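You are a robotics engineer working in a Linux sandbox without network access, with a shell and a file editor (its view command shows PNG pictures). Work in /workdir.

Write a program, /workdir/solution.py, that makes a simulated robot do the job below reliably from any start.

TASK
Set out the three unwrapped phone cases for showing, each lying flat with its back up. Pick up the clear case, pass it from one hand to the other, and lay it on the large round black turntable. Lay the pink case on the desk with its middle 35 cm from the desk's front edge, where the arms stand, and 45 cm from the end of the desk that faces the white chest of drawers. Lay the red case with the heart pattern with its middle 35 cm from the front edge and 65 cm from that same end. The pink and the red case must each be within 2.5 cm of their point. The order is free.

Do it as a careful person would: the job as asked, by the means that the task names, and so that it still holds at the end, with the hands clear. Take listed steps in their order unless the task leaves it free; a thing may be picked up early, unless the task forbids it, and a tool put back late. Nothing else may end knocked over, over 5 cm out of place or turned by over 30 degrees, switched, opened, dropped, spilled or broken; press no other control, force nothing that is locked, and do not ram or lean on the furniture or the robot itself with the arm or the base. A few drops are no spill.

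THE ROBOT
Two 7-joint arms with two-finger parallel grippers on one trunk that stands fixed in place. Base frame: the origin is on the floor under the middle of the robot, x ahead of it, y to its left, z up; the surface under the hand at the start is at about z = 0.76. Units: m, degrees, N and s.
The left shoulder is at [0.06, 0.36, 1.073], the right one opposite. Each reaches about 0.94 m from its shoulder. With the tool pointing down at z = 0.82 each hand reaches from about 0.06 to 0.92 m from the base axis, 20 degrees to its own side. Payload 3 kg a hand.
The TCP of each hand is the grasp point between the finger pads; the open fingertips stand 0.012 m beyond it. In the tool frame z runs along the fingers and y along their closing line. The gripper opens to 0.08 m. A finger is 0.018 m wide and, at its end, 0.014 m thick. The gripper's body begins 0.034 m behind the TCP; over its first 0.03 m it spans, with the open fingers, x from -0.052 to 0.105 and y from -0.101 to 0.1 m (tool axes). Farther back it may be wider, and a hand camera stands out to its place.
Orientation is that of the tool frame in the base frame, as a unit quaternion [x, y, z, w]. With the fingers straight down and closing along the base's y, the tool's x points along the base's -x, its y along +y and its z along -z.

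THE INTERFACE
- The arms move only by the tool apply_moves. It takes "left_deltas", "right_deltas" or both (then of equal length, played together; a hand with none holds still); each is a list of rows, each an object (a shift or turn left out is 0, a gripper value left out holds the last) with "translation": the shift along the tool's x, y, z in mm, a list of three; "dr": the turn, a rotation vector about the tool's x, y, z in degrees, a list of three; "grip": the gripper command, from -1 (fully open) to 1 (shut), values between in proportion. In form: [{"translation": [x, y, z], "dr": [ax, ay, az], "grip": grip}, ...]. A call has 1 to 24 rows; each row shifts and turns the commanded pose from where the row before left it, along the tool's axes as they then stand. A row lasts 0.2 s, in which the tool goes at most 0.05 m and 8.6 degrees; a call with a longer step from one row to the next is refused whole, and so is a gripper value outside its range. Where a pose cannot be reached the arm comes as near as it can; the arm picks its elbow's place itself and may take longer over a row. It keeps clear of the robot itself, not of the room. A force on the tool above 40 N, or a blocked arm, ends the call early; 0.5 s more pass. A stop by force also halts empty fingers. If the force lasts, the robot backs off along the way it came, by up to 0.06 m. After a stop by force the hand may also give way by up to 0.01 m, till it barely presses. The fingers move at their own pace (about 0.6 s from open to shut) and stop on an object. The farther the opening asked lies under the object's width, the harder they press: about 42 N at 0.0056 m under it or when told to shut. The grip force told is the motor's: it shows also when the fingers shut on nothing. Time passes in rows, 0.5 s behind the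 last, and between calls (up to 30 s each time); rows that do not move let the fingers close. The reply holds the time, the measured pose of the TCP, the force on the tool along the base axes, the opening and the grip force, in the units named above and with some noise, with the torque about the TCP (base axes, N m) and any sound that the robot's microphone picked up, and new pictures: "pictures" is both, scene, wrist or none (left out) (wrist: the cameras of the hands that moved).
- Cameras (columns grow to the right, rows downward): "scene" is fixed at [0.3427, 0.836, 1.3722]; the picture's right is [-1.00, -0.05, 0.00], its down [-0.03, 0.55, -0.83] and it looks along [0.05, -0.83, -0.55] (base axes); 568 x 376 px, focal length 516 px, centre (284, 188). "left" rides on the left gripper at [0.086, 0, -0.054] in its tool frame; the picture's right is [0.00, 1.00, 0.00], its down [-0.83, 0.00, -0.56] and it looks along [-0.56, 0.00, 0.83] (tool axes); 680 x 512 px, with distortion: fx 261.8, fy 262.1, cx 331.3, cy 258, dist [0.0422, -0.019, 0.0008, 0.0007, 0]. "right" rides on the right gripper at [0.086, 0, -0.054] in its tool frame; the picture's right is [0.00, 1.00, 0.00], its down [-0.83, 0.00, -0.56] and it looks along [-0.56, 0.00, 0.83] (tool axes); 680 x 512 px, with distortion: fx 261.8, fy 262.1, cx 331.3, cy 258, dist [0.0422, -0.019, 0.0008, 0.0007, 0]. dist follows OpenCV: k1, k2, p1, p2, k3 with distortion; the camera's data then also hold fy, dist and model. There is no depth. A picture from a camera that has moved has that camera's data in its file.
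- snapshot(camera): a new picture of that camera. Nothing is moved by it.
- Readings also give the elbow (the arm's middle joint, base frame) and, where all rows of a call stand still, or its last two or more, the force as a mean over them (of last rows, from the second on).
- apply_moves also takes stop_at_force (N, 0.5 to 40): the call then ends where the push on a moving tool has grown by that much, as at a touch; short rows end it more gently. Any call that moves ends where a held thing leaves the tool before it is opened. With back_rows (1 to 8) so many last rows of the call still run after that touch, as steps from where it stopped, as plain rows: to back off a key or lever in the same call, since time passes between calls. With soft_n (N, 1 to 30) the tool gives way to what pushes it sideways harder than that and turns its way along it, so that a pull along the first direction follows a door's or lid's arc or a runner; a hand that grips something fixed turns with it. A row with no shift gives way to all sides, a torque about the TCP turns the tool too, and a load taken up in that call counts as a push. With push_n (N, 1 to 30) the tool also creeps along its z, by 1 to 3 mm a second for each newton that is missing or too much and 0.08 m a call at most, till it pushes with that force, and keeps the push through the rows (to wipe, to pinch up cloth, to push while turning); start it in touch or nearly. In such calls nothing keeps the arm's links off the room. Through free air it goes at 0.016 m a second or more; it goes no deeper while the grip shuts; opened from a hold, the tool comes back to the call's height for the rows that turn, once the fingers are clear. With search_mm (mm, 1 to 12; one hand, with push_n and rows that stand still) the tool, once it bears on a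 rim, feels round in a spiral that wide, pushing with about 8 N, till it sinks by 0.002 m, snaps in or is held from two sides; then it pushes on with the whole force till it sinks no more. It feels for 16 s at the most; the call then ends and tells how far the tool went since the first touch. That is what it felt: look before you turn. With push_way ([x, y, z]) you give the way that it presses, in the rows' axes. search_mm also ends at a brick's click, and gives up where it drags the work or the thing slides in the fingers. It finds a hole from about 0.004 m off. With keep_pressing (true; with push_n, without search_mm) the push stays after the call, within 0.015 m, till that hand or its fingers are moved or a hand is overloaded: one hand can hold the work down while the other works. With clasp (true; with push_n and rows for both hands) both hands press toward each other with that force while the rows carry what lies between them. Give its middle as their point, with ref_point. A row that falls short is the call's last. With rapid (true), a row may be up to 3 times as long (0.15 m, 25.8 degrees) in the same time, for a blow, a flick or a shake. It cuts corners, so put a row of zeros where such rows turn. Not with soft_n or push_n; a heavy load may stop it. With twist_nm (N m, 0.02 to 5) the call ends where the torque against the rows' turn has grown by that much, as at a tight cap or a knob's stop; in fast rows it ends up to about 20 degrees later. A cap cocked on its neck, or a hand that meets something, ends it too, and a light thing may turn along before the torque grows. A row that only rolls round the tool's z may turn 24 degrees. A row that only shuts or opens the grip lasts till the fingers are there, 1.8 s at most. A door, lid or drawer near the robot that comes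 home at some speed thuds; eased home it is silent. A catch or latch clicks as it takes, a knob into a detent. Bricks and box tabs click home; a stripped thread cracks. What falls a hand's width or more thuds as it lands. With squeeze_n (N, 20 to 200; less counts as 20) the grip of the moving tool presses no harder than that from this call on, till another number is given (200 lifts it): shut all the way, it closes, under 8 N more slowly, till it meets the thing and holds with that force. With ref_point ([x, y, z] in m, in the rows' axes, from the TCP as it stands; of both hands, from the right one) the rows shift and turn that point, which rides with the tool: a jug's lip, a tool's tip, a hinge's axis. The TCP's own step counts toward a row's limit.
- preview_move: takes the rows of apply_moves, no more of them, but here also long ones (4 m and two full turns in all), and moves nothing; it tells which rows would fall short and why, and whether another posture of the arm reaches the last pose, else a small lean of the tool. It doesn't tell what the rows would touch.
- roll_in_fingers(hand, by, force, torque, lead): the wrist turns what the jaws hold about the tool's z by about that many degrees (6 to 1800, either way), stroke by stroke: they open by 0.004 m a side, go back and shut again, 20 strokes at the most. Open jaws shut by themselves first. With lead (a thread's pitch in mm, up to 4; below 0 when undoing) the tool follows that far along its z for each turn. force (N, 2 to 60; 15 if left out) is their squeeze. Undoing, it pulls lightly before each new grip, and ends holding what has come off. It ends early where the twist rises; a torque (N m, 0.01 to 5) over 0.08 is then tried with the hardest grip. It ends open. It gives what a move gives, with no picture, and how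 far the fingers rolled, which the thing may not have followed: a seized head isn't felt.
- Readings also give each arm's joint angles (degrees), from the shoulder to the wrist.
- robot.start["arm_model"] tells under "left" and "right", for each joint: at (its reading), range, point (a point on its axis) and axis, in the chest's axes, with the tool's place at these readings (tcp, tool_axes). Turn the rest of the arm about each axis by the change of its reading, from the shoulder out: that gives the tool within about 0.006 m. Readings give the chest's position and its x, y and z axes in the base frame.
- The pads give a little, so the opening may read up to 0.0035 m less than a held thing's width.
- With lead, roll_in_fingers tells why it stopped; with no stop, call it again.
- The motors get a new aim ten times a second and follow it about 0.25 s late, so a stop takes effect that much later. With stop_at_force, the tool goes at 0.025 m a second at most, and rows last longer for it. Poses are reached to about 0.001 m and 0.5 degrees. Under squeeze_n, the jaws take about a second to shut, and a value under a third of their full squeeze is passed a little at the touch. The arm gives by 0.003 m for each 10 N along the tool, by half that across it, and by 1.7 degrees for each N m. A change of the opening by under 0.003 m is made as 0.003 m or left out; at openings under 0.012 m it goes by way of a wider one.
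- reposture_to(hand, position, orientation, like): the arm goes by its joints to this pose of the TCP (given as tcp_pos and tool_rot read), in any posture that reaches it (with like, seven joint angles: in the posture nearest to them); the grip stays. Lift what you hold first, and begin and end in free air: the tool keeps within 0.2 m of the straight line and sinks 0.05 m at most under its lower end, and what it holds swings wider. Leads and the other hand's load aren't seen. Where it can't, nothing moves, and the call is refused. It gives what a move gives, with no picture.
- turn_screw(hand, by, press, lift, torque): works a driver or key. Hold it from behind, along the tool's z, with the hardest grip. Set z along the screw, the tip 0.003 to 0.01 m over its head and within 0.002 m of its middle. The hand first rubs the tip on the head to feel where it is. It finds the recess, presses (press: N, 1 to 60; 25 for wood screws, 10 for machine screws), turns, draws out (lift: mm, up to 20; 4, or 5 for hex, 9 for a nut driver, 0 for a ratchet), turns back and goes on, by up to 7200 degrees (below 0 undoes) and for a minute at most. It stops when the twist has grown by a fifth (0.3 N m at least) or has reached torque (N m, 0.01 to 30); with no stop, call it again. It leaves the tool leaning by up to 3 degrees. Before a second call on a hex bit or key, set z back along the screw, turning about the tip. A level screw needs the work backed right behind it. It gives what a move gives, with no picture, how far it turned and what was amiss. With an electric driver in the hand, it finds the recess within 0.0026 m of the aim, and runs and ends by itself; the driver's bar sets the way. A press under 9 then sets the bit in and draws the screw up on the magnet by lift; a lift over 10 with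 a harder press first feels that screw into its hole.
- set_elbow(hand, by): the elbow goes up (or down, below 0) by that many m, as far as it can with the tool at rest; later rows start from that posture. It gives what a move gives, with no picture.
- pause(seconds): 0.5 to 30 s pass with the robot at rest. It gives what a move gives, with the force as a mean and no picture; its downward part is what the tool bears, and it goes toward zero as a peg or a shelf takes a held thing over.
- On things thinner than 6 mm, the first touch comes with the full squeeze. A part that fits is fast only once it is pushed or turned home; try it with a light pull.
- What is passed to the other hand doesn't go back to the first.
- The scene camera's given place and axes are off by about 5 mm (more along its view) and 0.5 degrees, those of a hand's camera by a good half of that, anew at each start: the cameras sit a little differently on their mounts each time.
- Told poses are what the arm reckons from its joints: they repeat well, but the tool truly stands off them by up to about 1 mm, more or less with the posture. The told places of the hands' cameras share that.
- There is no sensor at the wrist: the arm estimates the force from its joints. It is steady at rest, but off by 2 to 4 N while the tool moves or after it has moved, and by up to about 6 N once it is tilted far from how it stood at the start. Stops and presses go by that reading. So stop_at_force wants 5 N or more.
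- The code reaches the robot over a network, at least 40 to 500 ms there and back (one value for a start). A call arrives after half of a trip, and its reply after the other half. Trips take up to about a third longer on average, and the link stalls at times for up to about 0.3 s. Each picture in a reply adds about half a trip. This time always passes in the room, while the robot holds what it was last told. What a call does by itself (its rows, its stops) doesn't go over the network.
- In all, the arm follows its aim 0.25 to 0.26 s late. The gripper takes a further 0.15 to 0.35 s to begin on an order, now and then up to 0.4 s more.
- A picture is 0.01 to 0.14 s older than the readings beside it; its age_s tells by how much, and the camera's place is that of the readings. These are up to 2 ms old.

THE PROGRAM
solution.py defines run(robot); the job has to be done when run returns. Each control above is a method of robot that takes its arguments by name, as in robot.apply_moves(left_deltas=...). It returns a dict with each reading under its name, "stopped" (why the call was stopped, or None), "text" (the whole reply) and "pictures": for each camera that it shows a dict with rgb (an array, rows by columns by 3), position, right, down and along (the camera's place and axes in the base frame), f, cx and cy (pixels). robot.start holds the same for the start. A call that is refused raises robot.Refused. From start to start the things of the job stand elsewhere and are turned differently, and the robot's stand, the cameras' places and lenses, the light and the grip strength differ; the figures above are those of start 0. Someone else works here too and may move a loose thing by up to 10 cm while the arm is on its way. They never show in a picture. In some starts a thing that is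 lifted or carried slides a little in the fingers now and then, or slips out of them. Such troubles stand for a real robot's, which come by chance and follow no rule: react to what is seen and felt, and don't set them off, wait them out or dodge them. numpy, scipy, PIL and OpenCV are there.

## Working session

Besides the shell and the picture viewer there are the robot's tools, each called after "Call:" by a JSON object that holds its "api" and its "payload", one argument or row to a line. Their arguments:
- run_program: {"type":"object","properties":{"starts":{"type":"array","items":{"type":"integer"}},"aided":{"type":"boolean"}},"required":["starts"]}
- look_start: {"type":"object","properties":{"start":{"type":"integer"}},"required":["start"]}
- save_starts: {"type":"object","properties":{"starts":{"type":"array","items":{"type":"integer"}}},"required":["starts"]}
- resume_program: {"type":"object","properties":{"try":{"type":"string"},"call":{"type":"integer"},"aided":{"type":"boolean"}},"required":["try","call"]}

Start 0 reads:
clock: 0.0
left_tcp_pos: [0.6003, 0.3196, 1.0287]
left_tool_rot: [0.0, 1.0, 0.0, 0.001]
left_ft_force: [0.0, 0.0, 0.0]
left_wrist_torque: [0.0, 0.0, 0.0]
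left_gripper_width: 0.0799
left_grasp_force: 0.1
left_joint angles: [5.4, 1.5, -1.1, 123.2, 0.1, 55.2, 4.2]
left_elbow: [0.151, 0.3528, 1.3868]
right_tcp_pos: [0.5639, -0.2273, 0.982]
right_tool_rot: [0.0, 1.0, 0.0, 0.0]
right_ft_force: [0.0, 0.0, 0.0]
right_wrist_torque: [0.0, 0.0, 0.0]
right_gripper_width: 0.0799
right_grasp_force: 0.2
right_joint angles: [9.8, 2.0, 5.0, 130.3, -0.2, 47.7, 14.9]
right_elbow: [0.1501, -0.3371, 1.3859]
chest position: [-0.0002, 0.0, 1.0731]
chest axes: [[1.0, -0.0002, 0.0], [0.0002, 1.0, 0.0], [0.0, 0.0, 1.0]]
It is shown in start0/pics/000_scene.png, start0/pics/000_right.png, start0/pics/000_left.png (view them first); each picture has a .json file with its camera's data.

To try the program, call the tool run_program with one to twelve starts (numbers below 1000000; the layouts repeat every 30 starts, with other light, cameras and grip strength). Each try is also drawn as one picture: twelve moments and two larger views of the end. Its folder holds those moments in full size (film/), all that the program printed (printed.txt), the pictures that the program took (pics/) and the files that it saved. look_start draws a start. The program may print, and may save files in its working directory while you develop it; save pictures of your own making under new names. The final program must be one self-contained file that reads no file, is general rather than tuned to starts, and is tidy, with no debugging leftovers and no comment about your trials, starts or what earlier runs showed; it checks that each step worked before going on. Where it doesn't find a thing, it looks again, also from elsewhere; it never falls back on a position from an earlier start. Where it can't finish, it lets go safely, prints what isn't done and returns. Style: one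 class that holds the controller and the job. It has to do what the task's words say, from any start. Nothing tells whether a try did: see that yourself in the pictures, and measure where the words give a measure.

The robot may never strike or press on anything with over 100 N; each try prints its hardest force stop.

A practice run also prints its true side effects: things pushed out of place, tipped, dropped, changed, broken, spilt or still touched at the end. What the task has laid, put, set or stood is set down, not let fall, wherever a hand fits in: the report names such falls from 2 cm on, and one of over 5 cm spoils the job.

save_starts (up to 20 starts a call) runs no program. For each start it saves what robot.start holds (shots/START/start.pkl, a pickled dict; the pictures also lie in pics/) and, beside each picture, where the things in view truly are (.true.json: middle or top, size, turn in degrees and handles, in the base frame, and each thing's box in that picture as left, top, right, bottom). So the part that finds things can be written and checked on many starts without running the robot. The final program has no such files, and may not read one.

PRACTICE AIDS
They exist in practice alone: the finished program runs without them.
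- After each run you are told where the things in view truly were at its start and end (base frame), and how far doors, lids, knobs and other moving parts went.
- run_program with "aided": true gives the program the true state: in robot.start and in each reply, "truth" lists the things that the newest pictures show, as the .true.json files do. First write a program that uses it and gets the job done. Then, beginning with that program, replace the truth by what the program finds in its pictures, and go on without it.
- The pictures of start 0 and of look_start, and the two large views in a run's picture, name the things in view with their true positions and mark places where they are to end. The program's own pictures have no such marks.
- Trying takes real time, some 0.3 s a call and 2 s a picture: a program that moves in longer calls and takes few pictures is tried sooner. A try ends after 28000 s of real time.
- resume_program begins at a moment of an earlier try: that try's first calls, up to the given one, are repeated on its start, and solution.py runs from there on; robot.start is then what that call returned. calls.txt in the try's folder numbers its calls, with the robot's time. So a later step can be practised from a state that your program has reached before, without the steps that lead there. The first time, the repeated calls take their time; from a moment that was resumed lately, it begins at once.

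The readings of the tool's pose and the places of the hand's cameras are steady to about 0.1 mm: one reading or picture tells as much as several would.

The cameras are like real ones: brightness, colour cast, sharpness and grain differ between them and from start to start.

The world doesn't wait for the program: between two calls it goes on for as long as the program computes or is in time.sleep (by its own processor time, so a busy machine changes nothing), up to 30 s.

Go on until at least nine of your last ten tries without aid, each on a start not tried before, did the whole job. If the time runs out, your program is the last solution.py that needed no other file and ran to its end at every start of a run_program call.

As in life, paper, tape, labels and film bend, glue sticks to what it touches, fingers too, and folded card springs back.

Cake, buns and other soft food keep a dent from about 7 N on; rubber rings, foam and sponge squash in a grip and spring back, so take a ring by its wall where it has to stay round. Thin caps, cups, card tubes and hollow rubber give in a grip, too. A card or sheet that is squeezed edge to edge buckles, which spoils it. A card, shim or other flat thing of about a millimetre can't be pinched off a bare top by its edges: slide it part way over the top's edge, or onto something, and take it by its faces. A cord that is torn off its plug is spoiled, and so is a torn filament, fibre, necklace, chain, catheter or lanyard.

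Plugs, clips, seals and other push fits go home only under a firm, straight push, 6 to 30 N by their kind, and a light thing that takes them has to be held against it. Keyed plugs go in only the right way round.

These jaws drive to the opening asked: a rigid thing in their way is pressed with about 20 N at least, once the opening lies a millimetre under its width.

```bash
cd /workdir; ls -laR . | head -50; for f in start0/pics/*.json; do echo $f; cat $f; echo; done; nproc; free -g; python3 -V; pip list 2>/dev/null
```

```text
.:
total 16
drwxr-xr-x  4 agent agent 4096 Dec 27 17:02 .
drwxr-xr-x 22 root  root  4096 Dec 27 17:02 ..
drwxr-xr-x  2 agent agent 4096 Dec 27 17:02 pics
drwxr-xr-x  3 agent agent 4096 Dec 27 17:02 start0

./pics:
total 8
drwxr-xr-x 2 agent agent 4096 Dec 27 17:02 .
drwxr-xr-x 4 agent agent 4096 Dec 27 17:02 ..

./start0:
total 12
drwxr-xr-x 3 agent agent 4096 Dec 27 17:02 .
drwxr-xr-x 4 agent agent 4096 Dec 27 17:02 ..
drwxr-xr-x 2 agent agent 4096 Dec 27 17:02 pics

./start0/pics:
total 1280
drwxr-xr-x 2 agent agent   4096 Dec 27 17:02 .
drwxr-xr-x 3 agent agent   4096 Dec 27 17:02 ..
-rw-r--r-- 1 agent agent    271 Jan  1  1970 000_left.json
-rw-r--r-- 1 agent agent 423724 Jan  1  1970 000_left.png
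-rw-r--r-- 1 agent agent    275 Jan  1  1970 000_right.json
-rw-r--r-- 1 agent agent 547210 Jan  1  1970 000_right.png
-rw-r--r-- 1 agent agent    197 Jan  1  1970 000_scene.json
-rw-r--r-- 1 agent agent 312003 Jan  1  1970 000_scene.png
start0/pics/000_left.json
{"position": [0.5152, 0.3196, 1.0829], "right": [0.0018, 1.0, -0.0012], "down": [0.8264, -0.0008, 0.563], "along": [0.563, -0.002, -0.8264], "f": 261.8, "cx": 331.3, "cy": 258.0, "fy": 262.1, "dist": [0.0422, -0.019, 0.0008, 0.0007, 0], "model": "radial", "age_s": 0.108}
start0/pics/000_right.json
{"position": [0.4778, -0.2275, 1.0355], "right": [0.0011, 1.0, -0.0005], "down": [0.8265, -0.0006, 0.5629], "along": [0.5629, -0.0009, -0.8265], "f": 261.8, "cx": 331.3, "cy": 258.0, "fy": 262.1, "dist": [0.0422, -0.019, 0.0008, 0.0007, 0], "model": "radial", "age_s": 0.115}
start0/pics/000_scene.json
{"position": [0.3427, 0.836, 1.3722], "right": [-0.9985, -0.054, 0.0], "down": [-0.0298, 0.5509, -0.8341], "along": [0.0451, -0.8328, -0.5517], "f": 516.5, "cx": 284.0, "cy": 188.0, "age_s": 0.094}
2
               total        used        free      shared  buff/cache   available
Mem:               3           0           3           0           0           3
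Swap:              0           0           0
Python 3.13.15
```

View /workdir/start0/pics/000_scene.png

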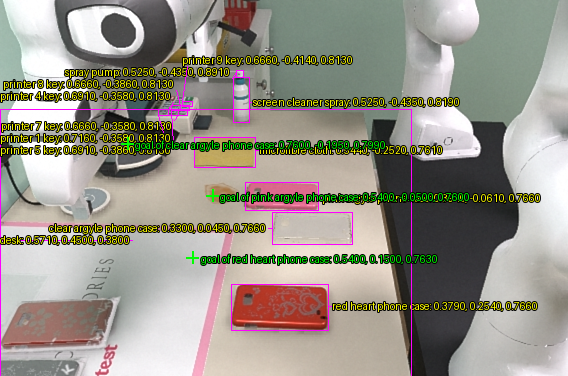

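View /workdir/start0/pics/000_right.png

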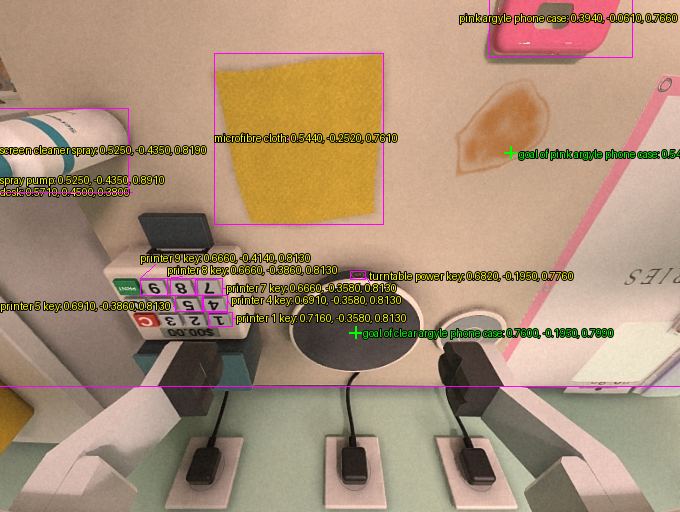

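View /workdir/start0/pics/000_left.png

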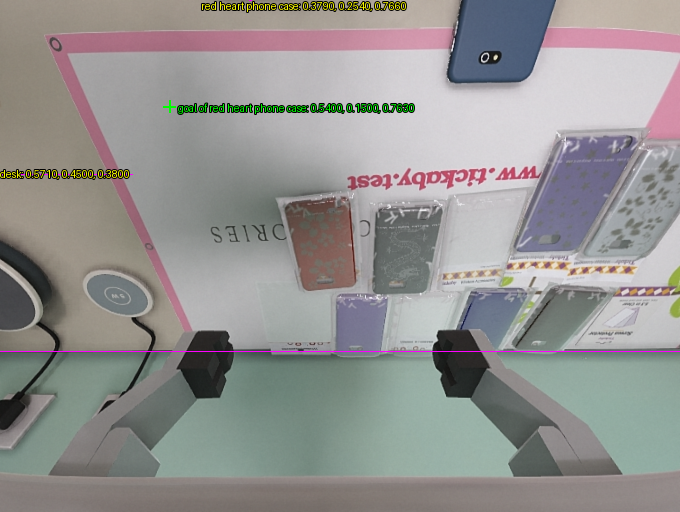

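Call:
{"api": "save_starts", "payload": {
  "starts": [0,1,2,3,4,5,6,7,8,9,10,11,12,13,14,15,16,17,18,19]
}}

```text
shots/0: start.pkl, pics/000_scene.true.json, pics/000_right.true.json, pics/000_left.true.json
shots/1: start.pkl, pics/000_scene.true.json, pics/000_right.true.json, pics/000_left.true.json
shots/2: start.pkl, pics/000_scene.true.json, pics/000_right.true.json, pics/000_left.true.json
shots/3: start.pkl, pics/000_scene.true.json, pics/000_right.true.json, pics/000_left.true.json
shots/4: start.pkl, pics/000_scene.true.json, pics/000_right.true.json, pics/000_left.true.json
shots/5: start.pkl, pics/000_scene.true.json, pics/000_right.true.json, pics/000_left.true.json
shots/6: start.pkl, pics/000_scene.true.json, pics/000_right.true.json, pics/000_left.true.json
shots/7: start.pkl, pics/000_scene.true.json, pics/000_right.true.json, pics/000_left.true.json
shots/8: start.pkl, pics/000_scene.true.json, pics/000_right.true.json, pics/000_left.true.json
shots/9: start.pkl, pics/000_scene.true.json, pics/000_right.true.json, pics/000_left.true.json
shots/10: start.pkl, pics/000_scene.true.json, pics/000_right.true.json, pics/000_left.true.json
shots/11: start.pkl, pics/000_scene.true.json, pics/000_right.true.json, pics/000_left.true.json
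shots/12: start.pkl, pics/000_scene.true.json, pics/000_right.true.json, pics/000_left.true.json
shots/13: start.pkl, pics/000_scene.true.json, pics/000_right.true.json, pics/000_left.true.json
shots/14: start.pkl, pics/000_scene.true.json, pics/000_right.true.json, pics/000_left.true.json
shots/15: start.pkl, pics/000_scene.true.json, pics/000_right.true.json, pics/000_left.true.json
shots/16: start.pkl, pics/000_scene.true.json, pics/000_right.true.json, pics/000_left.true.json
shots/17: start.pkl, pics/000_scene.true.json, pics/000_right.true.json, pics/000_left.true.json
shots/18: start.pkl, pics/000_scene.true.json, pics/000_right.true.json, pics/000_left.true.json
shots/19: start.pkl, pics/000_scene.true.json, pics/000_right.true.json, pics/000_left.true.json
```

Call:
{"api": "look_start", "payload": {
  "start": 1
}}

```text
clock: 0.0
left_tcp_pos: [0.6223, 0.2039, 0.9782]
left_tool_rot: [0.001, 1.0, 0.0, 0.0]
left_ft_force: [0.0, 0.0, 0.0]
left_wrist_torque: [0.0, 0.0, 0.0]
left_gripper_width: 0.08
left_grasp_force: 0.0
left_joint angles: [10.9, 12.0, 4.7, 117.4, -1.3, 50.6, 16.3]
left_elbow: [0.202, 0.3261, 1.3649]
right_tcp_pos: [0.4533, -0.2426, 0.9803]
right_tool_rot: [0.001, 1.0, 0.0, 0.0]
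right_ft_force: [0.0, 0.0, 0.0]
right_wrist_torque: [0.0, 0.0, 0.0]
right_gripper_width: 0.08
right_grasp_force: 0.1
right_joint angles: [9.3, -16.1, 7.5, 150.9, 2.9, 45.2, 14.5]
right_elbow: [0.049, -0.351, 1.399]
chest position: [0.0001, -0.0001, 1.0731]
chest axes: [[1.0, -0.0002, 0.0], [0.0002, 1.0, 0.0], [0.0, 0.0, 1.0]]
pictures: runs/002_start1/pics/000_scene.png, runs/002_start1/pics/000_right.png, runs/002_start1/pics/000_left.png
```

```bash
cd /workdir; ls -R shots/0 runs; cat shots/0/pics/*.true.json; python3 -c "
import pickle,numpy as np
d=pickle.load(open('shots/0/start.pkl','rb'))
for k,v in d.items():
    if k=='pictures':
        for c,p in v.items(): print(c,{a:(b if a!='rgb' else b.shape) for a,b in p.items()})
    else: print(k,v)
"; python3 -c "
import numpy, scipy, cv2, PIL; print(numpy.__version__, scipy.__version__, cv2.__version__, PIL.__version__)
import importlib
for m in ['matplotlib','sklearn','skimage','torch','numba']:
    try: importlib.import_module(m); print(m,'ok')
    except Exception as e: print(m,'no')
"
```

```text
runs:
002_start1

runs/002_start1:
pics

runs/002_start1/pics:
000_left.json
000_left.png
000_right.json
000_right.png
000_scene.json
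000_scene.png

shots/0:
pics
start.pkl

shots/0/pics:
000_left.json
000_left.png
000_left.true.json
000_right.json
000_right.png
000_right.true.json
000_scene.json
000_scene.png
000_scene.true.json
{"time_s": 0.0, "things": [{"name": "clear argyle phone case", "centre": [0.33, 0.045, 0.766], "size": [0.086, 0.149, 0.012], "yaw": -90.0, "tilt": 0, "foot_top_z": [0.76, 0.772]}, {"name": "turntable", "top": [0.76, -0.195, 0.799], "size": [0.14, 0.14], "yaw": -90.0}, {"name": "pink argyle phone case", "centre": [0.394, -0.061, 0.766], "size": [0.086, 0.149, 0.012], "yaw": -90.0, "tilt": 0, "foot_top_z": [0.76, 0.772]}, {"name": "right side of the desk", "top": [0.59, -0.05, 0.76], "size": [0.21, 0.23], "yaw": -90.0}, {"name": "red heart phone case", "centre": [0.379, 0.254, 0.766], "size": [0.086, 0.149, 0.012], "yaw": -90.0, "tilt": 0, "foot_top_z": [0.76, 0.772], "box": [201, -24, 302, -9]}, {"name": "desk", "centre": [0.571, 0.45, 0.38], "size": [1.9, 0.761, 0.76], "yaw": -90.0, "tilt": 0, "foot_top_z": [0.0, 0.76], "box": [-35, -4, 700, 351]}, {"name": "microfibre cloth", "centre": [0.544, -0.252, 0.761], "corners": [[0.616, -0.317, 0.761], [0.605, -0.18, 0.761], [0.468, -0.186, 0.761], [0.479, -0.324, 0.761]], "top_z": 0.763, "own_corners": [[0.468, -0.186, 0.761], [0.479, -0.324, 0.761], [0.616, -0.317, 0.761], [0.605, -0.18, 0.761]], "lies_open": 1.0}, {"name": "spray pump", "centre": [0.525, -0.435, 0.891], "handles": [[0.525, -0.435, 0.898]], "moves": "slides", "axis": [0.0, 0.0, -1.0], "now": -0.0, "shut_open": [0.0, 0.006]}, {"name": "printer 7 key", "centre": [0.666, -0.358, 0.813], "handles": [[0.666, -0.358, 0.816]], "moves": "slides", "axis": [0.0, 0.0, -1.0], "now": -0.0, "shut_open": [0.0, 0.002]}, {"name": "turntable power key", "centre": [0.682, -0.195, 0.776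], "handles": [[0.68, -0.195, 0.776]], "moves": "slides", "axis": [1.0, 0.0, 0.0], "now": -0.0, "shut_open": [0.0, 0.002]}, {"name": "printer 4 key", "centre": [0.691, -0.358, 0.813], "handles": [[0.691, -0.358, 0.816]], "moves": "slides", "axis": [0.0, 0.0, -1.0], "now": -0.0, "shut_open": [0.0, 0.002]}, {"name": "printer 8 key", "centre": [0.666, -0.386, 0.813], "handles": [[0.666, -0.386, 0.816]], "moves": "slides", "axis": [0.0, 0.0, -1.0], "now": -0.0, "shut_open": [0.0, 0.002]}, {"name": "printer 1 key", "centre": [0.716, -0.358, 0.813], "handles": [[0.716, -0.358, 0.816]], "moves": "slides", "axis": [0.0, 0.0, -1.0], "now": -0.0, "shut_open": [0.0, 0.002]}, {"name": "printer 5 key", "centre": [0.691, -0.386, 0.813], "handles": [[0.691, -0.386, 0.816]], "moves": "slides", "axis": [0.0, 0.0, -1.0], "now": -0.0, "shut_open": [0.0, 0.002]}, {"name": "screen cleaner spray", "centre": [0.525, -0.435, 0.819], "size": [0.04, 0.04, 0.118], "yaw": -90.0, "tilt": 0, "foot_top_z": [0.76, 0.878]}, {"name": "printer 9 key", "centre": [0.666, -0.414, 0.813], "handles": [[0.666, -0.414, 0.816]], "moves": "slides", "axis": [0.0, 0.0, -1.0], "now": -0.0, "shut_open": [0.0, 0.002]}]}{"time_s": 0.0, "things": [{"name": "clear argyle phone case", "centre": [0.33, 0.045, 0.766], "size": [0.086, 0.149, 0.012], "yaw": -90.0, "tilt": 0, "foot_top_z": [0.76, 0.772]}, {"name": "turntable", "top": [0.76, -0.195, 0.799], "size": [0.14, 0.14], "yaw": -90.0}, {"name": "pink argyle phone case", "centre": [0.394, -0.061, 0.766], "size": [0.086, 0.149, 0.012], "yaw": -90.0, "tilt": 0, "foot_top_z": [0.76, 0.772], "box": [489, -23, 632, 57]}, {"name": "right side of the desk", "top": [0.59, -0.05, 0.76], "size": [0.21, 0.23], "yaw": -90.0}, {"name": "red heart phone case", "centre": [0.379, 0.254,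 0.766], "size": [0.086, 0.149, 0.012], "yaw": -90.0, "tilt": 0, "foot_top_z": [0.76, 0.772]}, {"name": "desk", "centre": [0.571, 0.45, 0.38], "size": [1.9, 0.761, 0.76], "yaw": -90.0, "tilt": 0, "foot_top_z": [0.0, 0.76], "box": [-34, -4, 698, 386]}, {"name": "microfibre cloth", "centre": [0.544, -0.252, 0.761], "corners": [[0.616, -0.317, 0.761], [0.605, -0.18, 0.761], [0.468, -0.186, 0.761], [0.479, -0.324, 0.761]], "top_z": 0.763, "own_corners": [[0.468, -0.186, 0.761], [0.479, -0.324, 0.761], [0.616, -0.317, 0.761], [0.605, -0.18, 0.761]], "lies_open": 1.0, "box": [214, 53, 383, 224]}, {"name": "spray pump", "centre": [0.525, -0.435, 0.891], "handles": [[0.525, -0.435, 0.898]], "moves": "slides", "axis": [0.0, 0.0, -1.0], "now": -0.0, "shut_open": [0.0, 0.006], "box": [-36, 170, -28, 191]}, {"name": "printer 7 key", "centre": [0.666, -0.358, 0.813], "handles": [[0.666, -0.358, 0.816]], "moves": "slides", "axis": [0.0, 0.0, -1.0], "now": -0.0, "shut_open": [0.0, 0.002], "box": [195, 278, 222, 295]}, {"name": "turntable power key", "centre": [0.682, -0.195, 0.776], "handles": [[0.68, -0.195, 0.776]], "moves": "slides", "axis": [1.0, 0.0, 0.0], "now": -0.0, "shut_open": [0.0, 0.002], "box": [350, 271, 365, 279]}, {"name": "printer 4 key", "centre": [0.691, -0.358, 0.813], "handles": [[0.691, -0.358, 0.816]], "moves": "slides", "axis": [0.0, 0.0, -1.0], "now": -0.0, "shut_open": [0.0, 0.002], "box": [202, 295, 227, 311]}, {"name": "printer 8 key", "centre": [0.666, -0.386, 0.813], "handles": [[0.666, -0.386, 0.816]], "moves": "slides", "axis": [0.0, 0.0, -1.0], "now": -0.0, "shut_open": [0.0, 0.002], "box": [167, 278, 197, 295]}, {"name": "printer 1 key", "centre": [0.716, -0.358, 0.813], "handles": [[0.716, -0.358, 0.816]], "moves": "slides", "axis": [0.0, 0.0, -1.0],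 "now": -0.0, "shut_open": [0.0, 0.002], "box": [208, 312, 232, 326]}, {"name": "printer 5 key", "centre": [0.691, -0.386, 0.813], "handles": [[0.691, -0.386, 0.816]], "moves": "slides", "axis": [0.0, 0.0, -1.0], "now": -0.0, "shut_open": [0.0, 0.002], "box": [175, 295, 203, 311]}, {"name": "screen cleaner spray", "centre": [0.525, -0.435, 0.819], "size": [0.04, 0.04, 0.118], "yaw": -90.0, "tilt": 0, "foot_top_z": [0.76, 0.878], "box": [-36, 108, 128, 192]}, {"name": "printer 9 key", "centre": [0.666, -0.414, 0.813], "handles": [[0.666, -0.414, 0.816]], "moves": "slides", "axis": [0.0, 0.0, -1.0], "now": -0.0, "shut_open": [0.0, 0.002], "box": [140, 278, 170, 295]}]}{"time_s": 0.0, "things": [{"name": "clear argyle phone case", "centre": [0.33, 0.045, 0.766], "size": [0.086, 0.149, 0.012], "yaw": -90.0, "tilt": 0, "foot_top_z": [0.76, 0.772], "box": [272, 212, 352, 244]}, {"name": "turntable", "top": [0.76, -0.195, 0.799], "size": [0.14, 0.14], "yaw": -90.0}, {"name": "pink argyle phone case", "centre": [0.394, -0.061, 0.766], "size": [0.086, 0.149, 0.012], "yaw": -90.0, "tilt": 0, "foot_top_z": [0.76, 0.772], "box": [245, 182, 318, 210]}, {"name": "right side of the desk", "top": [0.59, -0.05, 0.76], "size": [0.21, 0.23], "yaw": -90.0}, {"name": "red heart phone case", "centre": [0.379, 0.254, 0.766], "size": [0.086, 0.149, 0.012], "yaw": -90.0, "tilt": 0, "foot_top_z": [0.76, 0.772], "box": [231, 284, 328, 330]}, {"name": "desk", "centre": [0.571, 0.45, 0.38], "size": [1.9, 0.761, 0.76], "yaw": -90.0, "tilt": 0, "foot_top_z": [0.0, 0.76], "box": [0, 109, 411, 376]}, {"name": "microfibre cloth", "centre": [0.544, -0.252, 0.761], "corners": [[0.616, -0.317, 0.761], [0.605, -0.18, 0.761], [0.468, -0.186, 0.761], [0.479, -0.324, 0.761]], "top_z": 0.763, "own_corners": [[0.468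, -0.186, 0.761], [0.479, -0.324, 0.761], [0.616, -0.317, 0.761], [0.605, -0.18, 0.761]], "lies_open": 1.0, "box": [194, 137, 255, 167]}, {"name": "spray pump", "centre": [0.525, -0.435, 0.891], "handles": [[0.525, -0.435, 0.898]], "moves": "slides", "axis": [0.0, 0.0, -1.0], "now": -0.0, "shut_open": [0.0, 0.006], "box": [236, 70, 243, 77]}, {"name": "printer 7 key", "centre": [0.666, -0.358, 0.813], "handles": [[0.666, -0.358, 0.816]], "moves": "slides", "axis": [0.0, 0.0, -1.0], "now": -0.0, "shut_open": [0.0, 0.002], "box": [178, 110, 187, 115]}, {"name": "turntable power key", "centre": [0.682, -0.195, 0.776], "handles": [[0.68, -0.195, 0.776]], "moves": "slides", "axis": [1.0, 0.0, 0.0], "now": -0.0, "shut_open": [0.0, 0.002]}, {"name": "printer 4 key", "centre": [0.691, -0.358, 0.813], "handles": [[0.691, -0.358, 0.816]], "moves": "slides", "axis": [0.0, 0.0, -1.0], "now": -0.0, "shut_open": [0.0, 0.002], "box": [168, 109, 178, 115]}, {"name": "printer 8 key", "centre": [0.666, -0.386, 0.813], "handles": [[0.666, -0.386, 0.816]], "moves": "slides", "axis": [0.0, 0.0, -1.0], "now": -0.0, "shut_open": [0.0, 0.002], "box": [180, 105, 189, 110]}, {"name": "printer 1 key", "centre": [0.716, -0.358, 0.813], "handles": [[0.716, -0.358, 0.816]], "moves": "slides", "axis": [0.0, 0.0, -1.0], "now": -0.0, "shut_open": [0.0, 0.002], "box": [158, 109, 168, 115]}, {"name": "printer 5 key", "centre": [0.691, -0.386, 0.813], "handles": [[0.691, -0.386, 0.816]], "moves": "slides", "axis": [0.0, 0.0, -1.0], "now": -0.0, "shut_open": [0.0, 0.002], "box": [171, 105, 180, 110]}, {"name": "screen cleaner spray", "centre": [0.525, -0.435, 0.819], "size": [0.04, 0.04, 0.118], "yaw": -90.0, "tilt": 0, "foot_top_z": [0.76, 0.878], "box": [233, 77, 249, 122]}, {"name": "printer 9 key", "centre":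 [0.666, -0.414, 0.813], "handles": [[0.666, -0.414, 0.816]], "moves": "slides", "axis": [0.0, 0.0, -1.0], "now": -0.0, "shut_open": [0.0, 0.002], "box": [182, 101, 192, 106]}]}stopped None
text clock: 0.0
left_tcp_pos: [0.6003, 0.3196, 1.0287]
left_tool_rot: [0.0, 1.0, 0.0, 0.001]
left_ft_force: [0.0, 0.0, 0.0]
left_wrist_torque: [0.0, 0.0, 0.0]
left_gripper_width: 0.0799
left_grasp_force: 0.1
left_joint angles: [5.4, 1.5, -1.1, 123.2, 0.1, 55.2, 4.2]
left_elbow: [0.151, 0.3528, 1.3868]
right_tcp_pos: [0.5639, -0.2273, 0.982]
right_tool_rot: [0.0, 1.0, 0.0, 0.0]
right_ft_force: [0.0, 0.0, 0.0]
right_wrist_torque: [0.0, 0.0, 0.0]
right_gripper_width: 0.0799
right_grasp_force: 0.2
right_joint angles: [9.8, 2.0, 5.0, 130.3, -0.2, 47.7, 14.9]
right_elbow: [0.1501, -0.3371, 1.3859]
chest position: [-0.0002, 0.0, 1.0731]
chest axes: [[1.0, -0.0002, 0.0], [0.0002, 1.0, 0.0], [0.0, 0.0, 1.0]]
clock 0.0
left_tcp_pos [0.6003, 0.3196, 1.0287]
left_tool_rot [0.0, 1.0, 0.0, 0.001]
left_ft_force [0.0, 0.0, 0.0]
left_wrist_torque [0.0, 0.0, 0.0]
left_gripper_width 0.0799
left_grasp_force 0.1
left_joint angles [5.4, 1.5, -1.1, 123.2, 0.1, 55.2, 4.2]
left_elbow [0.151, 0.3528, 1.3868]
right_tcp_pos [0.5639, -0.2273, 0.982]
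right_tool_rot [0.0, 1.0, 0.0, 0.0]
right_ft_force [0.0, 0.0, 0.0]
right_wrist_torque [0.0, 0.0, 0.0]
right_gripper_width 0.0799
right_grasp_force 0.2
right_joint angles [9.8, 2.0, 5.0, 130.3, -0.2, 47.7, 14.9]
right_elbow [0.1501, -0.3371, 1.3859]
chest position [-0.0002, 0.0, 1.0731]
chest axes [[1.0, -0.0002, 0.0], [0.0002, 1.0, 0.0], [0.0, 0.0, 1.0]]
scene {'position': array([0.3427, 0.836 , 1.3722]), 'right': array([-0.9985, -0.054 ,  0.    ]), 'down': array([-0.0298,  0.5509, -0.8341]), 'along': array([ 0.0451, -0.8328, -0.5517]), 'f': 516.5, 'cx': 284.0, 'cy': 188.0, 'age_s': 0.094, 'rgb': (376, 568, 3)}
right {'position': array([ 0.4778, -0.2275,  1.0355]), 'right': array([ 1.1e-03,  1.0e+00, -5.0e-04]), 'down': array([ 8.265e-01, -6.000e-04,  5.629e-01]), 'along': array([ 0.5629, -0.0009, -0.8265]), 'f': 261.8, 'cx': 331.3, 'cy': 258.0, 'fy': 262.1, 'dist': array([ 0.0422, -0.019 ,  0.0008,  0.0007,  0.    ]), 'model': 'radial', 'age_s': 0.115, 'rgb': (512, 680, 3)}
left {'position': array([0.5152, 0.3196, 1.0829]), 'right': array([ 0.0018,  1.    , -0.0012]), 'down': array([ 8.264e-01, -8.000e-04,  5.630e-01]), 'along': array([ 0.563 , -0.002 , -0.8264]), 'f': 261.8, 'cx': 331.3, 'cy': 258.0, 'fy': 262.1, 'dist': array([ 0.0422, -0.019 ,  0.0008,  0.0007,  0.    ]), 'model': 'radial', 'age_s': 0.108, 'rgb': (512, 680, 3)}
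arm_model {'left': {'at': [5.4, 1.52, -1.13, 123.21, 0.08, 55.22, 4.19], 'range': [[-164.0, 164.0], [-99.0, 99.0], [-164.0, 164.0], [6.0, 174.0], [-164.0, 164.0], [-33.0, 179.0], [-209.0, 119.0]], 'point': [[0.06, 0.36, 0.0], [0.06, 0.36, 0.0], [0.0684, 0.3592, 0.3159], [0.1506, 0.3531, 0.3137], [0.5122, 0.3262, 0.1627], [0.5122, 0.3262, 0.1627], [0.6, 0.3196, 0.0558]], 'axis': [[0.0, 0.0, -1.0], [0.0941, 0.9956, 0.0], [-0.0264, 0.0025, -0.9996], [0.0744, 0.9972, 0.0005], [-0.8196, 0.0609, 0.5697], [0.0737, 0.9973, -0.0006], [-0.0009, 0.0006, 1.0]], 'slides': [False, False, False, False, False, False, False], 'tcp': [0.6001, 0.3195, -0.0442], 'tool_axes': [[-1.0, 0.0005, -0.0009], [0.0006, 1.0, -0.0006], [0.0009, -0.0006, -1.0]]}, 'right': {'at': [9.83, 1.99, 4.96, 130.27, -0.23, 47.74, 14.93], 'range': [[-164.0, 164.0], [-99.0, 99.0], [-164.0, 164.0], [6.0, 174.0], [-164.0, 164.0], [-33.0, 179.0], [-209.0, 119.0]], 'point': [[0.06, -0.36, 0.0], [0.06, -0.36, 0.0], [0.0708, -0.3581, 0.3158], [0.1505, -0.3371, 0.313], [0.4788, -0.2498, 0.1158], [0.4788, -0.2498, 0.1158], [0.5639, -0.2271, 0.0089]], 'axis': [[0.0, 0.0, 1.0], [-0.1707, 0.9853, 0.0], [0.0342, 0.0059, 0.9994], [-0.2552, 0.9669, 0.003], [0.7152, 0.1908, -0.6724], [-0.2578, 0.9662, 0.0001], [0.0002, 0.0001, -1.0]], 'slides': [False, False, False, False, False, False, False], 'tcp': [0.5639, -0.2271, -0.0911], 'tool_axes': [[-1.0, -0.0001, -0.0002], [-0.0001, 1.0, 0.0001], [0.0002, 0.0001, -1.0]]}}
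2.3.5 1.16.1 4.12.0 12.3.0
matplotlib no
sklearn no
skimage no
torch no
numba no
```

Call:
{"api": "save_starts", "payload": {
  "starts": [20,21,22,23,24,25,26,27,28,29]
}}

```text
shots/20: start.pkl, pics/000_scene.true.json, pics/000_right.true.json, pics/000_left.true.json
shots/21: start.pkl, pics/000_scene.true.json, pics/000_right.true.json, pics/000_left.true.json
shots/22: start.pkl, pics/000_scene.true.json, pics/000_right.true.json, pics/000_left.true.json
shots/23: start.pkl, pics/000_scene.true.json, pics/000_right.true.json, pics/000_left.true.json
shots/24: start.pkl, pics/000_scene.true.json, pics/000_right.true.json, pics/000_left.true.json
shots/25: start.pkl, pics/000_scene.true.json, pics/000_right.true.json, pics/000_left.true.json
shots/26: start.pkl, pics/000_scene.true.json, pics/000_right.true.json, pics/000_left.true.json
shots/27: start.pkl, pics/000_scene.true.json, pics/000_right.true.json, pics/000_left.true.json
shots/28: start.pkl, pics/000_scene.true.json, pics/000_right.true.json, pics/000_left.true.json
shots/29: start.pkl, pics/000_scene.true.json, pics/000_right.true.json, pics/000_left.true.json
```

```bash
cd /workdir; mkdir -p dev; cat > dev/summ.py <<'E'
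import json,pickle,numpy as np,glob
from PIL import Image
for s in range(30):
    d=pickle.load(open(f'shots/{s}/start.pkl','rb'))
    T={}
    for f in glob.glob(f'shots/{s}/pics/*.true.json'):
        for t in json.load(open(f))['things']: T[t['name']]=t
    def g(n):
        t=T.get(n)
        if not t: return None
        return (t.get('centre',t.get('top')),t.get('yaw'),t.get('tilt'))
    print(s,'desk',g('desk'),'tt',g('turntable'),'rs',g('right side of the desk'), 'cam',d['pictures']['scene']['position'])
    print('    clear',g('clear argyle phone case'),'pink',g('pink argyle phone case'),'red',g('red heart phone case'), T['red heart phone case']['size'] if 'red heart phone case' in T else None)
    print('    ', [n for n in T if 'key' not in n and 'argyle' not in n and 'heart' not in n and 'desk' not in n], 'cloth', g('microfibre cloth'), d['left_tcp_pos'], d['right_tcp_pos'])
for k in range(3):
  for cam in ['scene']:
    ims=[Image.open(f'shots/{s}/pics/000_{cam}.png') for s in range(k*12,min(30,k*12+12))]
    W,H=ims[0].size
    M=Image.new('RGB',(W*3,H*4))
    for i,im in enumerate(ims): M.paste(im,((i%3)*W,(i//3)*H))
    M.save(f'dev/m_{cam}{k}.png')
E
python3 dev/summ.py
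```

```text
0 desk ([0.571, 0.45, 0.38], -90.0, 0) tt ([0.76, -0.195, 0.799], -90.0, None) rs ([0.59, -0.05, 0.76], -90.0, None) cam [0.3427 0.836  1.3722]
    clear ([0.33, 0.045, 0.766], -90.0, 0) pink ([0.394, -0.061, 0.766], -90.0, 0) red ([0.379, 0.254, 0.766], -90.0, 0) [0.086, 0.149, 0.012]
     ['turntable', 'microfibre cloth', 'spray pump', 'screen cleaner spray'] cloth ([0.544, -0.252, 0.761], None, None) [0.6003, 0.3196, 1.0287] [0.5639, -0.2273, 0.982]
1 desk ([0.621, 0.45, 0.38], -90.0, 0) tt ([0.81, -0.195, 0.799], -90.0, None) rs ([0.64, -0.05, 0.76], -90.0, None) cam [ 0.8652 -0.4048  1.6734]
    clear ([0.322, 0.034, 0.766], 81.0, 0) pink ([0.316, -0.138, 0.766], -90.0, 0) red ([0.35, 0.226, 0.766], -90.0, 0) [0.086, 0.149, 0.012]
     ['turntable', 'spray pump', 'microfibre cloth', 'red flower phone case', 'red flower case bag', 'screen cleaner spray', 'black dragon phone case', 'black dragon case bag'] cloth ([0.594, -0.252, 0.761], None, None) [0.6223, 0.2039, 0.9782] [0.4533, -0.2426, 0.9803]
2 desk ([0.571, 0.45, 0.38], -90.0, 0) tt ([0.76, -0.195, 0.799], -90.0, None) rs ([0.59, -0.05, 0.76], -90.0, None) cam [0.0686 0.6969 1.3672]
    clear ([0.335, 0.032, 0.766], -83.0, 0) pink ([0.324, -0.122, 0.766], -90.0, 0) red ([0.381, 0.233, 0.766], -90.0, 0) [0.086, 0.149, 0.012]
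     ['turntable', 'spray pump', 'microfibre cloth'] cloth ([0.544, -0.252, 0.761], None, None) [0.5685, 0.2794, 1.0105] [0.6063, -0.2901, 0.9582]
3 desk ([0.57, 0.5, 0.38], -90.0, 0) tt ([0.76, -0.145, 0.799], -90.0, None) rs ([0.59, 0.0, 0.76], -90.0, None) cam [ 0.2713 -0.753   1.3586]
    clear ([0.316, 0.033, 0.766], 33.0, 0) pink ([0.364, -0.168, 0.766], -90.0, 0) red ([0.36, 0.21, 0.766], -90.0, 0) [0.086, 0.149, 0.012]
     ['turntable', 'microfibre cloth', 'spray pump', 'screen cleaner spray'] cloth ([0.544, -0.202, 0.761], None, None) [0.4831, 0.2533, 0.9848] [0.4984, -0.1671, 0.9641]
4 desk ([0.571, 0.45, 0.38], -90.0, 0) tt ([0.76, -0.195, 0.799], -90.0, None) rs ([0.59, -0.05, 0.76], -90.0, None) cam [ 0.2121 -0.7478  1.3846]
    clear ([0.33, 0.094, 0.766], -90.0, 0) pink ([0.348, -0.133, 0.766], -90.0, 0) red ([0.302, 0.197, 0.766], -90.0, 0) [0.086, 0.149, 0.012]
     ['turntable', 'turntable platter', 'spray pump', 'microfibre cloth', 'display turntable'] cloth ([0.544, -0.252, 0.761], None, None) [0.5198, 0.2549, 0.9949] [0.6108, -0.2058, 1.0334]
5 desk ([0.571, 0.45, 0.38], -90.0, 0) tt ([0.76, -0.195, 0.799], -90.0, None) rs ([0.59, -0.05, 0.76], -90.0, None) cam [0.5279 0.7906 1.4494]
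    clear ([0.27, 0.105, 0.766], -88.0, 0) pink ([0.253, -0.105, 0.766], -90.0, 0) red ([0.278, 0.253, 0.766], -90.0, 0) [0.086, 0.149, 0.012]
     ['turntable', 'spray pump', 'microfibre cloth'] cloth ([0.544, -0.252, 0.761], None, None) [0.4745, 0.2526, 1.0175] [0.6058, -0.2805, 1.0028]
6 desk ([0.571, 0.5, 0.38], -90.0, 0) tt ([0.76, -0.145, 0.799], -90.0, None) rs ([0.59, 0.0, 0.76], -90.0, None) cam [ 0.4371 -0.7154  1.4198]
    clear ([0.396, 0.082, 0.766], -123.0, 0) pink ([0.347, -0.063, 0.766], -90.0, 0) red ([0.329, 0.236, 0.766], -90.0, 0) [0.086, 0.149, 0.012]
     ['turntable', 'spray pump', 'microfibre cloth', 'turntable platter', 'display turntable'] cloth ([0.544, -0.202, 0.761], None, None) [0.5029, 0.2812, 1.0067] [0.605, -0.1548, 1.0338]
7 desk ([0.621, 0.45, 0.38], -90.0, 0) tt ([0.81, -0.195, 0.799], -90.0, None) rs ([0.64, -0.05, 0.76], -90.0, None) cam [ 0.2888 -0.7504  1.3645]
    clear ([0.429, 0.019, 0.766], -77.0, 0) pink ([0.447, -0.119, 0.766], -90.0, 0) red ([0.402, 0.155, 0.766], -90.0, 0) [0.086, 0.149, 0.012]
     ['turntable', 'spray pump', 'microfibre cloth'] cloth ([0.594, -0.252, 0.761], None, None) [0.6613, 0.1969, 1.0128] [0.6398, -0.2509, 1.0248]
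8 desk ([0.571, 0.45, 0.38], -90.0, 0) tt ([0.76, -0.195, 0.799], -90.0, None) rs ([0.59, -0.05, 0.76], -90.0, None) cam [ 0.2831 -0.6707  1.5779]
    clear ([0.279, 0.027, 0.766], -91.0, 0) pink ([0.309, -0.177, 0.766], -90.0, 0) red ([0.266, 0.15, 0.766], -90.0, 0) [0.086, 0.149, 0.012]
     ['turntable', 'spray pump', 'red flower phone case', 'red flower case bag', 'screen cleaner spray'] cloth None [0.6246, 0.205, 0.9578] [0.5906, -0.3501, 1.0281]
9 desk ([0.621, 0.45, 0.38], -90.0, 0) tt ([0.81, -0.195, 0.799], -90.0, None) rs ([0.64, -0.05, 0.76], -90.0, None) cam [ 0.3144 -0.7358  1.4711]
    clear ([0.38, 0.153, 0.766], -90.0, 0) pink ([0.324, -0.074, 0.766], -90.0, 0) red ([0.335, 0.265, 0.766], -90.0, 0) [0.086, 0.149, 0.012]
     ['turntable', 'microfibre cloth', 'turntable platter', 'display turntable', 'red flower phone case', 'red flower case bag', 'spray pump'] cloth ([0.594, -0.252, 0.761], None, None) [0.616, 0.3096, 1.0284] [0.609, -0.1454, 0.9756]
10 desk ([0.571, 0.45, 0.38], -90.0, 0) tt ([0.76, -0.195, 0.799], -90.0, None) rs ([0.59, -0.05, 0.76], -90.0, None) cam [0.46   0.6212 1.4861]
    clear ([0.258, -0.042, 0.766], 16.0, 0) pink ([0.252, -0.236, 0.766], -90.0, 0) red ([0.268, 0.114, 0.766], -90.0, 0) [0.086, 0.149, 0.012]
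     ['turntable', 'spray pump', 'screen cleaner spray'] cloth None [0.5464, 0.13, 0.9532] [0.5679, -0.3573, 0.9479]
11 desk ([0.621, 0.45, 0.38], -90.0, 0) tt ([0.81, -0.195, 0.799], -90.0, None) rs ([0.64, -0.05, 0.76], -90.0, None) cam [ 0.4738 -0.796   1.357 ]
    clear ([0.416, 0.064, 0.766], 80.0, 0) pink ([0.385, -0.071, 0.766], -90.0, 0) red ([0.456, 0.183, 0.766], -90.0, 0) [0.086, 0.149, 0.012]
     ['turntable', 'spray pump', 'microfibre cloth', 'screen cleaner spray', 'red flower phone case'] cloth ([0.594, -0.252, 0.761], None, None) [0.5741, 0.3092, 1.0071] [0.5881, -0.219, 1.0208]
12 desk ([0.571, 0.4, 0.38], -90.0, 0) tt ([0.76, -0.245, 0.799], -90.0, None) rs ([0.59, -0.1, 0.76], -90.0, None) cam [ 0.1443 -0.7896  1.3815]
    clear ([0.323, 0.028, 0.766], 11.0, 0) pink ([0.304, -0.125, 0.766], -90.0, 0) red ([0.311, 0.224, 0.766], -90.0, 0) [0.086, 0.149, 0.012]
     ['turntable', 'microfibre cloth', 'spray pump', 'turntable platter', 'display turntable'] cloth ([0.544, -0.302, 0.761], None, None) [0.5769, 0.225, 1.0252] [0.594, -0.2628, 1.0054]
13 desk ([0.57, 0.45, 0.38], -90.0, 0) tt ([0.76, -0.195, 0.799], -90.0, None) rs ([0.59, -0.05, 0.76], -90.0, None) cam [0.4529 0.7905 1.3958]
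    clear ([0.299, -0.03, 0.766], -90.0, 0) pink ([0.245, -0.15, 0.766], -90.0, 0) red ([0.272, 0.203, 0.766], -90.0, 0) [0.086, 0.149, 0.012]
     ['turntable', 'spray pump', 'microfibre cloth', 'screen cleaner spray'] cloth ([0.544, -0.252, 0.761], None, None) [0.6497, 0.182, 1.0533] [0.5892, -0.2858, 0.9487]
14 desk ([0.621, 0.45, 0.38], -90.0, 0) tt ([0.81, -0.195, 0.799], -90.0, None) rs ([0.64, -0.05, 0.76], -90.0, None) cam [ 0.14   -0.6913  1.3887]
    clear ([0.38, 0.144, 0.766], -90.0, 0) pink ([0.441, -0.083, 0.766], -90.0, 0) red ([0.45, 0.283, 0.766], -90.0, 0) [0.086, 0.149, 0.012]
     ['turntable', 'microfibre cloth', 'spray pump', 'turntable platter', 'screen cleaner spray', 'display turntable'] cloth ([0.594, -0.252, 0.761], None, None) [0.4655, 0.2794, 1.0062] [0.5691, -0.1693, 0.9559]
15 desk ([0.621, 0.5, 0.38], -90.0, 0) tt ([0.81, -0.145, 0.799], -90.0, None) rs ([0.64, 0.0, 0.76], -90.0, None) cam [ 0.5417 -0.7426  1.4263]
    clear ([0.339, 0.059, 0.766], -117.0, 0) pink ([0.339, -0.07, 0.766], -90.0, 0) red ([0.401, 0.196, 0.766], -90.0, 0) [0.086, 0.149, 0.012]
     ['turntable', 'spray pump', 'microfibre cloth', 'red flower phone case', 'red flower case bag', 'screen cleaner spray'] cloth ([0.594, -0.202, 0.761], None, None) [0.5701, 0.2572, 1.0145] [0.5247, -0.1469, 1.0468]
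16 desk ([0.571, 0.35, 0.38], -90.0, 0) tt ([0.76, -0.295, 0.799], -90.0, None) rs ([0.59, -0.15, 0.76], -90.0, None) cam [0.328 0.728 1.438]
    clear ([0.277, 0.066, 0.766], -91.0, 0) pink ([0.3, -0.131, 0.766], -90.0, 0) red ([0.259, 0.186, 0.766], -90.0, 0) [0.086, 0.149, 0.012]
     ['turntable', 'spray pump', 'microfibre cloth', 'red flower phone case', 'red flower case bag', 'screen cleaner spray', 'black dragon phone case'] cloth ([0.544, -0.352, 0.761], None, None) [0.6283, 0.1956, 1.0183] [0.5252, -0.3134, 1.0083]
17 desk ([0.571, 0.5, 0.38], -90.0, 0) tt ([0.76, -0.145, 0.799], -90.0, None) rs ([0.59, 0.0, 0.76], -90.0, None) cam [0.4172 0.9063 1.8292]
    clear ([0.332, 0.073, 0.766], -98.0, 0) pink ([0.34, -0.089, 0.766], -90.0, 0) red ([0.345, 0.248, 0.766], -90.0, 0) [0.086, 0.149, 0.012]
     ['turntable', 'microfibre cloth', 'spray pump', 'red flower phone case', 'red flower case bag', 'screen cleaner spray'] cloth ([0.544, -0.202, 0.761], None, None) [0.5917, 0.2561, 0.9596] [0.5454, -0.1723, 0.9783]
18 desk ([0.621, 0.45, 0.38], -90.0, 0) tt ([0.81, -0.195, 0.799], -90.0, None) rs ([0.64, -0.05, 0.76], -90.0, None) cam [ 0.3804 -0.725   1.4176]
    clear ([0.431, 0.09, 0.766], -126.0, 0) pink ([0.431, -0.099, 0.766], -90.0, 0) red ([0.451, 0.267, 0.766], -90.0, 0) [0.086, 0.149, 0.012]
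     ['turntable', 'spray pump', 'microfibre cloth', 'turntable platter'] cloth ([0.594, -0.252, 0.761], None, None) [0.4711, 0.2428, 1.033] [0.6338, -0.2225, 1.0512]
19 desk ([0.621, 0.4, 0.38], -90.0, 0) tt ([0.81, -0.245, 0.799], -90.0, None) rs ([0.64, -0.1, 0.76], -90.0, None) cam [0.4019 0.5436 1.5066]
    clear ([0.378, -0.063, 0.766], 65.0, 0) pink ([0.41, -0.23, 0.766], -90.0, 0) red ([0.415, 0.085, 0.766], -90.0, 0) [0.086, 0.149, 0.012]
     ['turntable', 'spray pump', 'screen cleaner spray', 'microfibre cloth'] cloth ([0.594, -0.302, 0.761], None, None) [0.5554, 0.1212, 1.0415] [0.5541, -0.3605, 1.003]
20 desk ([0.62, 0.4, 0.38], -90.0, 0) tt ([0.81, -0.245, 0.799], -90.0, None) rs ([0.64, -0.1, 0.76], -90.0, None) cam [0.0671 0.5859 1.4069]
    clear ([0.321, -0.086, 0.766], -113.0, 0) pink ([0.374, -0.24, 0.766], -90.0, 0) red ([0.342, 0.1, 0.766], -90.0, 0) [0.086, 0.149, 0.012]
     ['turntable', 'spray pump', 'microfibre cloth', 'screen cleaner spray'] cloth ([0.594, -0.302, 0.761], None, None) [0.573, 0.1516, 1.0051] [0.5408, -0.2992, 1.0128]
21 desk ([0.621, 0.45, 0.38], -90.0, 0) tt ([0.81, -0.195, 0.799], -90.0, None) rs ([0.64, -0.05, 0.76], -90.0, None) cam [ 0.3544 -0.7206  1.5197]
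    clear ([0.409, -0.009, 0.766], -95.0, 0) pink ([0.35, -0.147, 0.766], -90.0, 0) red ([0.413, 0.103, 0.766], -90.0, 0) [0.086, 0.149, 0.012]
     ['turntable', 'spray pump', 'screen cleaner spray'] cloth None [0.6341, 0.1833, 0.9617] [0.6134, -0.335, 1.0131]
22 desk ([0.571, 0.45, 0.38], -90.0, 0) tt ([0.76, -0.195, 0.799], -90.0, None) rs ([0.59, -0.05, 0.76], -90.0, None) cam [ 0.3116 -0.7175  1.4553]
    clear ([0.347, 0.07, 0.766], 167.0, 0) pink ([0.377, -0.095, 0.766], -90.0, 0) red ([0.334, 0.233, 0.766], -90.0, 0) [0.086, 0.149, 0.012]
     ['turntable', 'microfibre cloth', 'turntable platter', 'display turntable'] cloth ([0.544, -0.252, 0.761], None, None) [0.4755, 0.2225, 0.9584] [0.597, -0.1836, 0.9797]
23 desk ([0.57, 0.45, 0.38], -90.0, 0) tt ([0.76, -0.195, 0.799], -90.0, None) rs ([0.59, -0.05, 0.76], -90.0, None) cam [0.7891 0.8322 1.7885]
    clear ([0.288, -0.03, 0.766], -90.0, 0) pink ([0.274, -0.151, 0.766], -90.0, 0) red ([0.242, 0.168, 0.766], -90.0, 0) [0.086, 0.149, 0.012]
     ['turntable', 'spray pump', 'microfibre cloth', 'screen cleaner spray', 'red flower phone case', 'red flower case bag'] cloth ([0.544, -0.252, 0.761], None, None) [0.6531, 0.2128, 0.9749] [0.4813, -0.2584, 0.9565]
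24 desk ([0.57, 0.5, 0.38], -90.0, 0) tt ([0.76, -0.145, 0.799], -90.0, None) rs ([0.59, 0.0, 0.76], -90.0, None) cam [0.4572 0.9351 1.7992]
    clear ([0.378, 0.085, 0.766], 97.0, 0) pink ([0.323, -0.103, 0.766], -90.0, 0) red ([0.389, 0.226, 0.766], -90.0, 0) [0.086, 0.149, 0.012]
     ['turntable', 'microfibre cloth', 'red flower phone case', 'red flower case bag', 'turntable platter'] cloth ([0.544, -0.202, 0.761], None, None) [0.5594, 0.2814, 0.9493] [0.5487, -0.1406, 0.9512]
25 desk ([0.571, 0.4, 0.38], -90.0, 0) tt ([0.76, -0.245, 0.799], -90.0, None) rs ([0.59, -0.1, 0.76], -90.0, None) cam [ 0.2462 -0.8603  1.4054]
    clear ([0.253, -0.08, 0.766], -90.0, 0) pink ([0.28, -0.315, 0.766], -90.0, 0) red ([0.307, 0.035, 0.766], -90.0, 0) [0.086, 0.149, 0.012]
     ['turntable', 'spray pump', 'red flower phone case', 'red flower case bag', 'microfibre cloth', 'screen cleaner spray'] cloth ([0.544, -0.302, 0.761], None, None) [0.5751, 0.1615, 0.9615] [0.5025, -0.317, 1.0417]
26 desk ([0.621, 0.45, 0.38], -90.0, 0) tt ([0.81, -0.195, 0.799], -90.0, None) rs ([0.64, -0.05, 0.76], -90.0, None) cam [ 0.2465 -0.7455  1.4044]
    clear ([0.347, 0.16, 0.766], -78.0, 0) pink ([0.369, 0.006, 0.766], -90.0, 0) red ([0.33, 0.29, 0.766], -90.0, 0) [0.086, 0.149, 0.012]
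     ['turntable', 'spray pump', 'microfibre cloth', 'turntable platter'] cloth ([0.594, -0.252, 0.761], None, None) [0.4552, 0.2741, 0.9675] [0.6313, -0.2039, 1.0559]
27 desk ([0.571, 0.45, 0.38], -90.0, 0) tt ([0.76, -0.195, 0.799], -90.0, None) rs ([0.59, -0.05, 0.76], -90.0, None) cam [ 0.1232 -0.7409  1.4314]
    clear ([0.265, -0.036, 0.766], 71.0, 0) pink ([0.321, -0.178, 0.766], -90.0, 0) red ([0.261, 0.176, 0.766], -90.0, 0) [0.086, 0.149, 0.012]
     ['turntable', 'spray pump', 'phone', 'screen cleaner spray', 'microfibre cloth'] cloth ([0.544, -0.252, 0.761], None, None) [0.4832, 0.2173, 0.9711] [0.5177, -0.2748, 1.0486]
28 desk ([0.571, 0.45, 0.38], -90.0, 0) tt ([0.76, -0.195, 0.799], -90.0, None) rs ([0.59, -0.05, 0.76], -90.0, None) cam [ 0.302  -0.7164  1.5375]
    clear ([0.29, 0.027, 0.766], -176.0, 0) pink ([0.247, -0.136, 0.766], -90.0, 0) red ([0.254, 0.2, 0.766], -90.0, 0) [0.086, 0.149, 0.012]
     ['turntable', 'spray pump', 'microfibre cloth', 'screen cleaner spray'] cloth ([0.544, -0.252, 0.761], None, None) [0.4781, 0.2401, 1.0356] [0.5483, -0.2313, 1.0171]
29 desk ([0.621, 0.45, 0.38], -90.0, 0) tt ([0.81, -0.195, 0.799], -90.0, None) rs ([0.64, -0.05, 0.76], -90.0, None) cam [ 0.4807 -0.9173  1.8391]
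    clear ([0.301, -0.03, 0.766], -90.0, 0) pink ([0.318, -0.133, 0.766], -90.0, 0) red ([0.315, 0.183, 0.766], -90.0, 0) [0.086, 0.149, 0.012]
     ['turntable', 'spray pump', 'microfibre cloth', 'screen cleaner spray'] cloth ([0.594, -0.252, 0.761], None, None) [0.5443, 0.2523, 1.0489] [0.5984, -0.2512, 1.0212]
```

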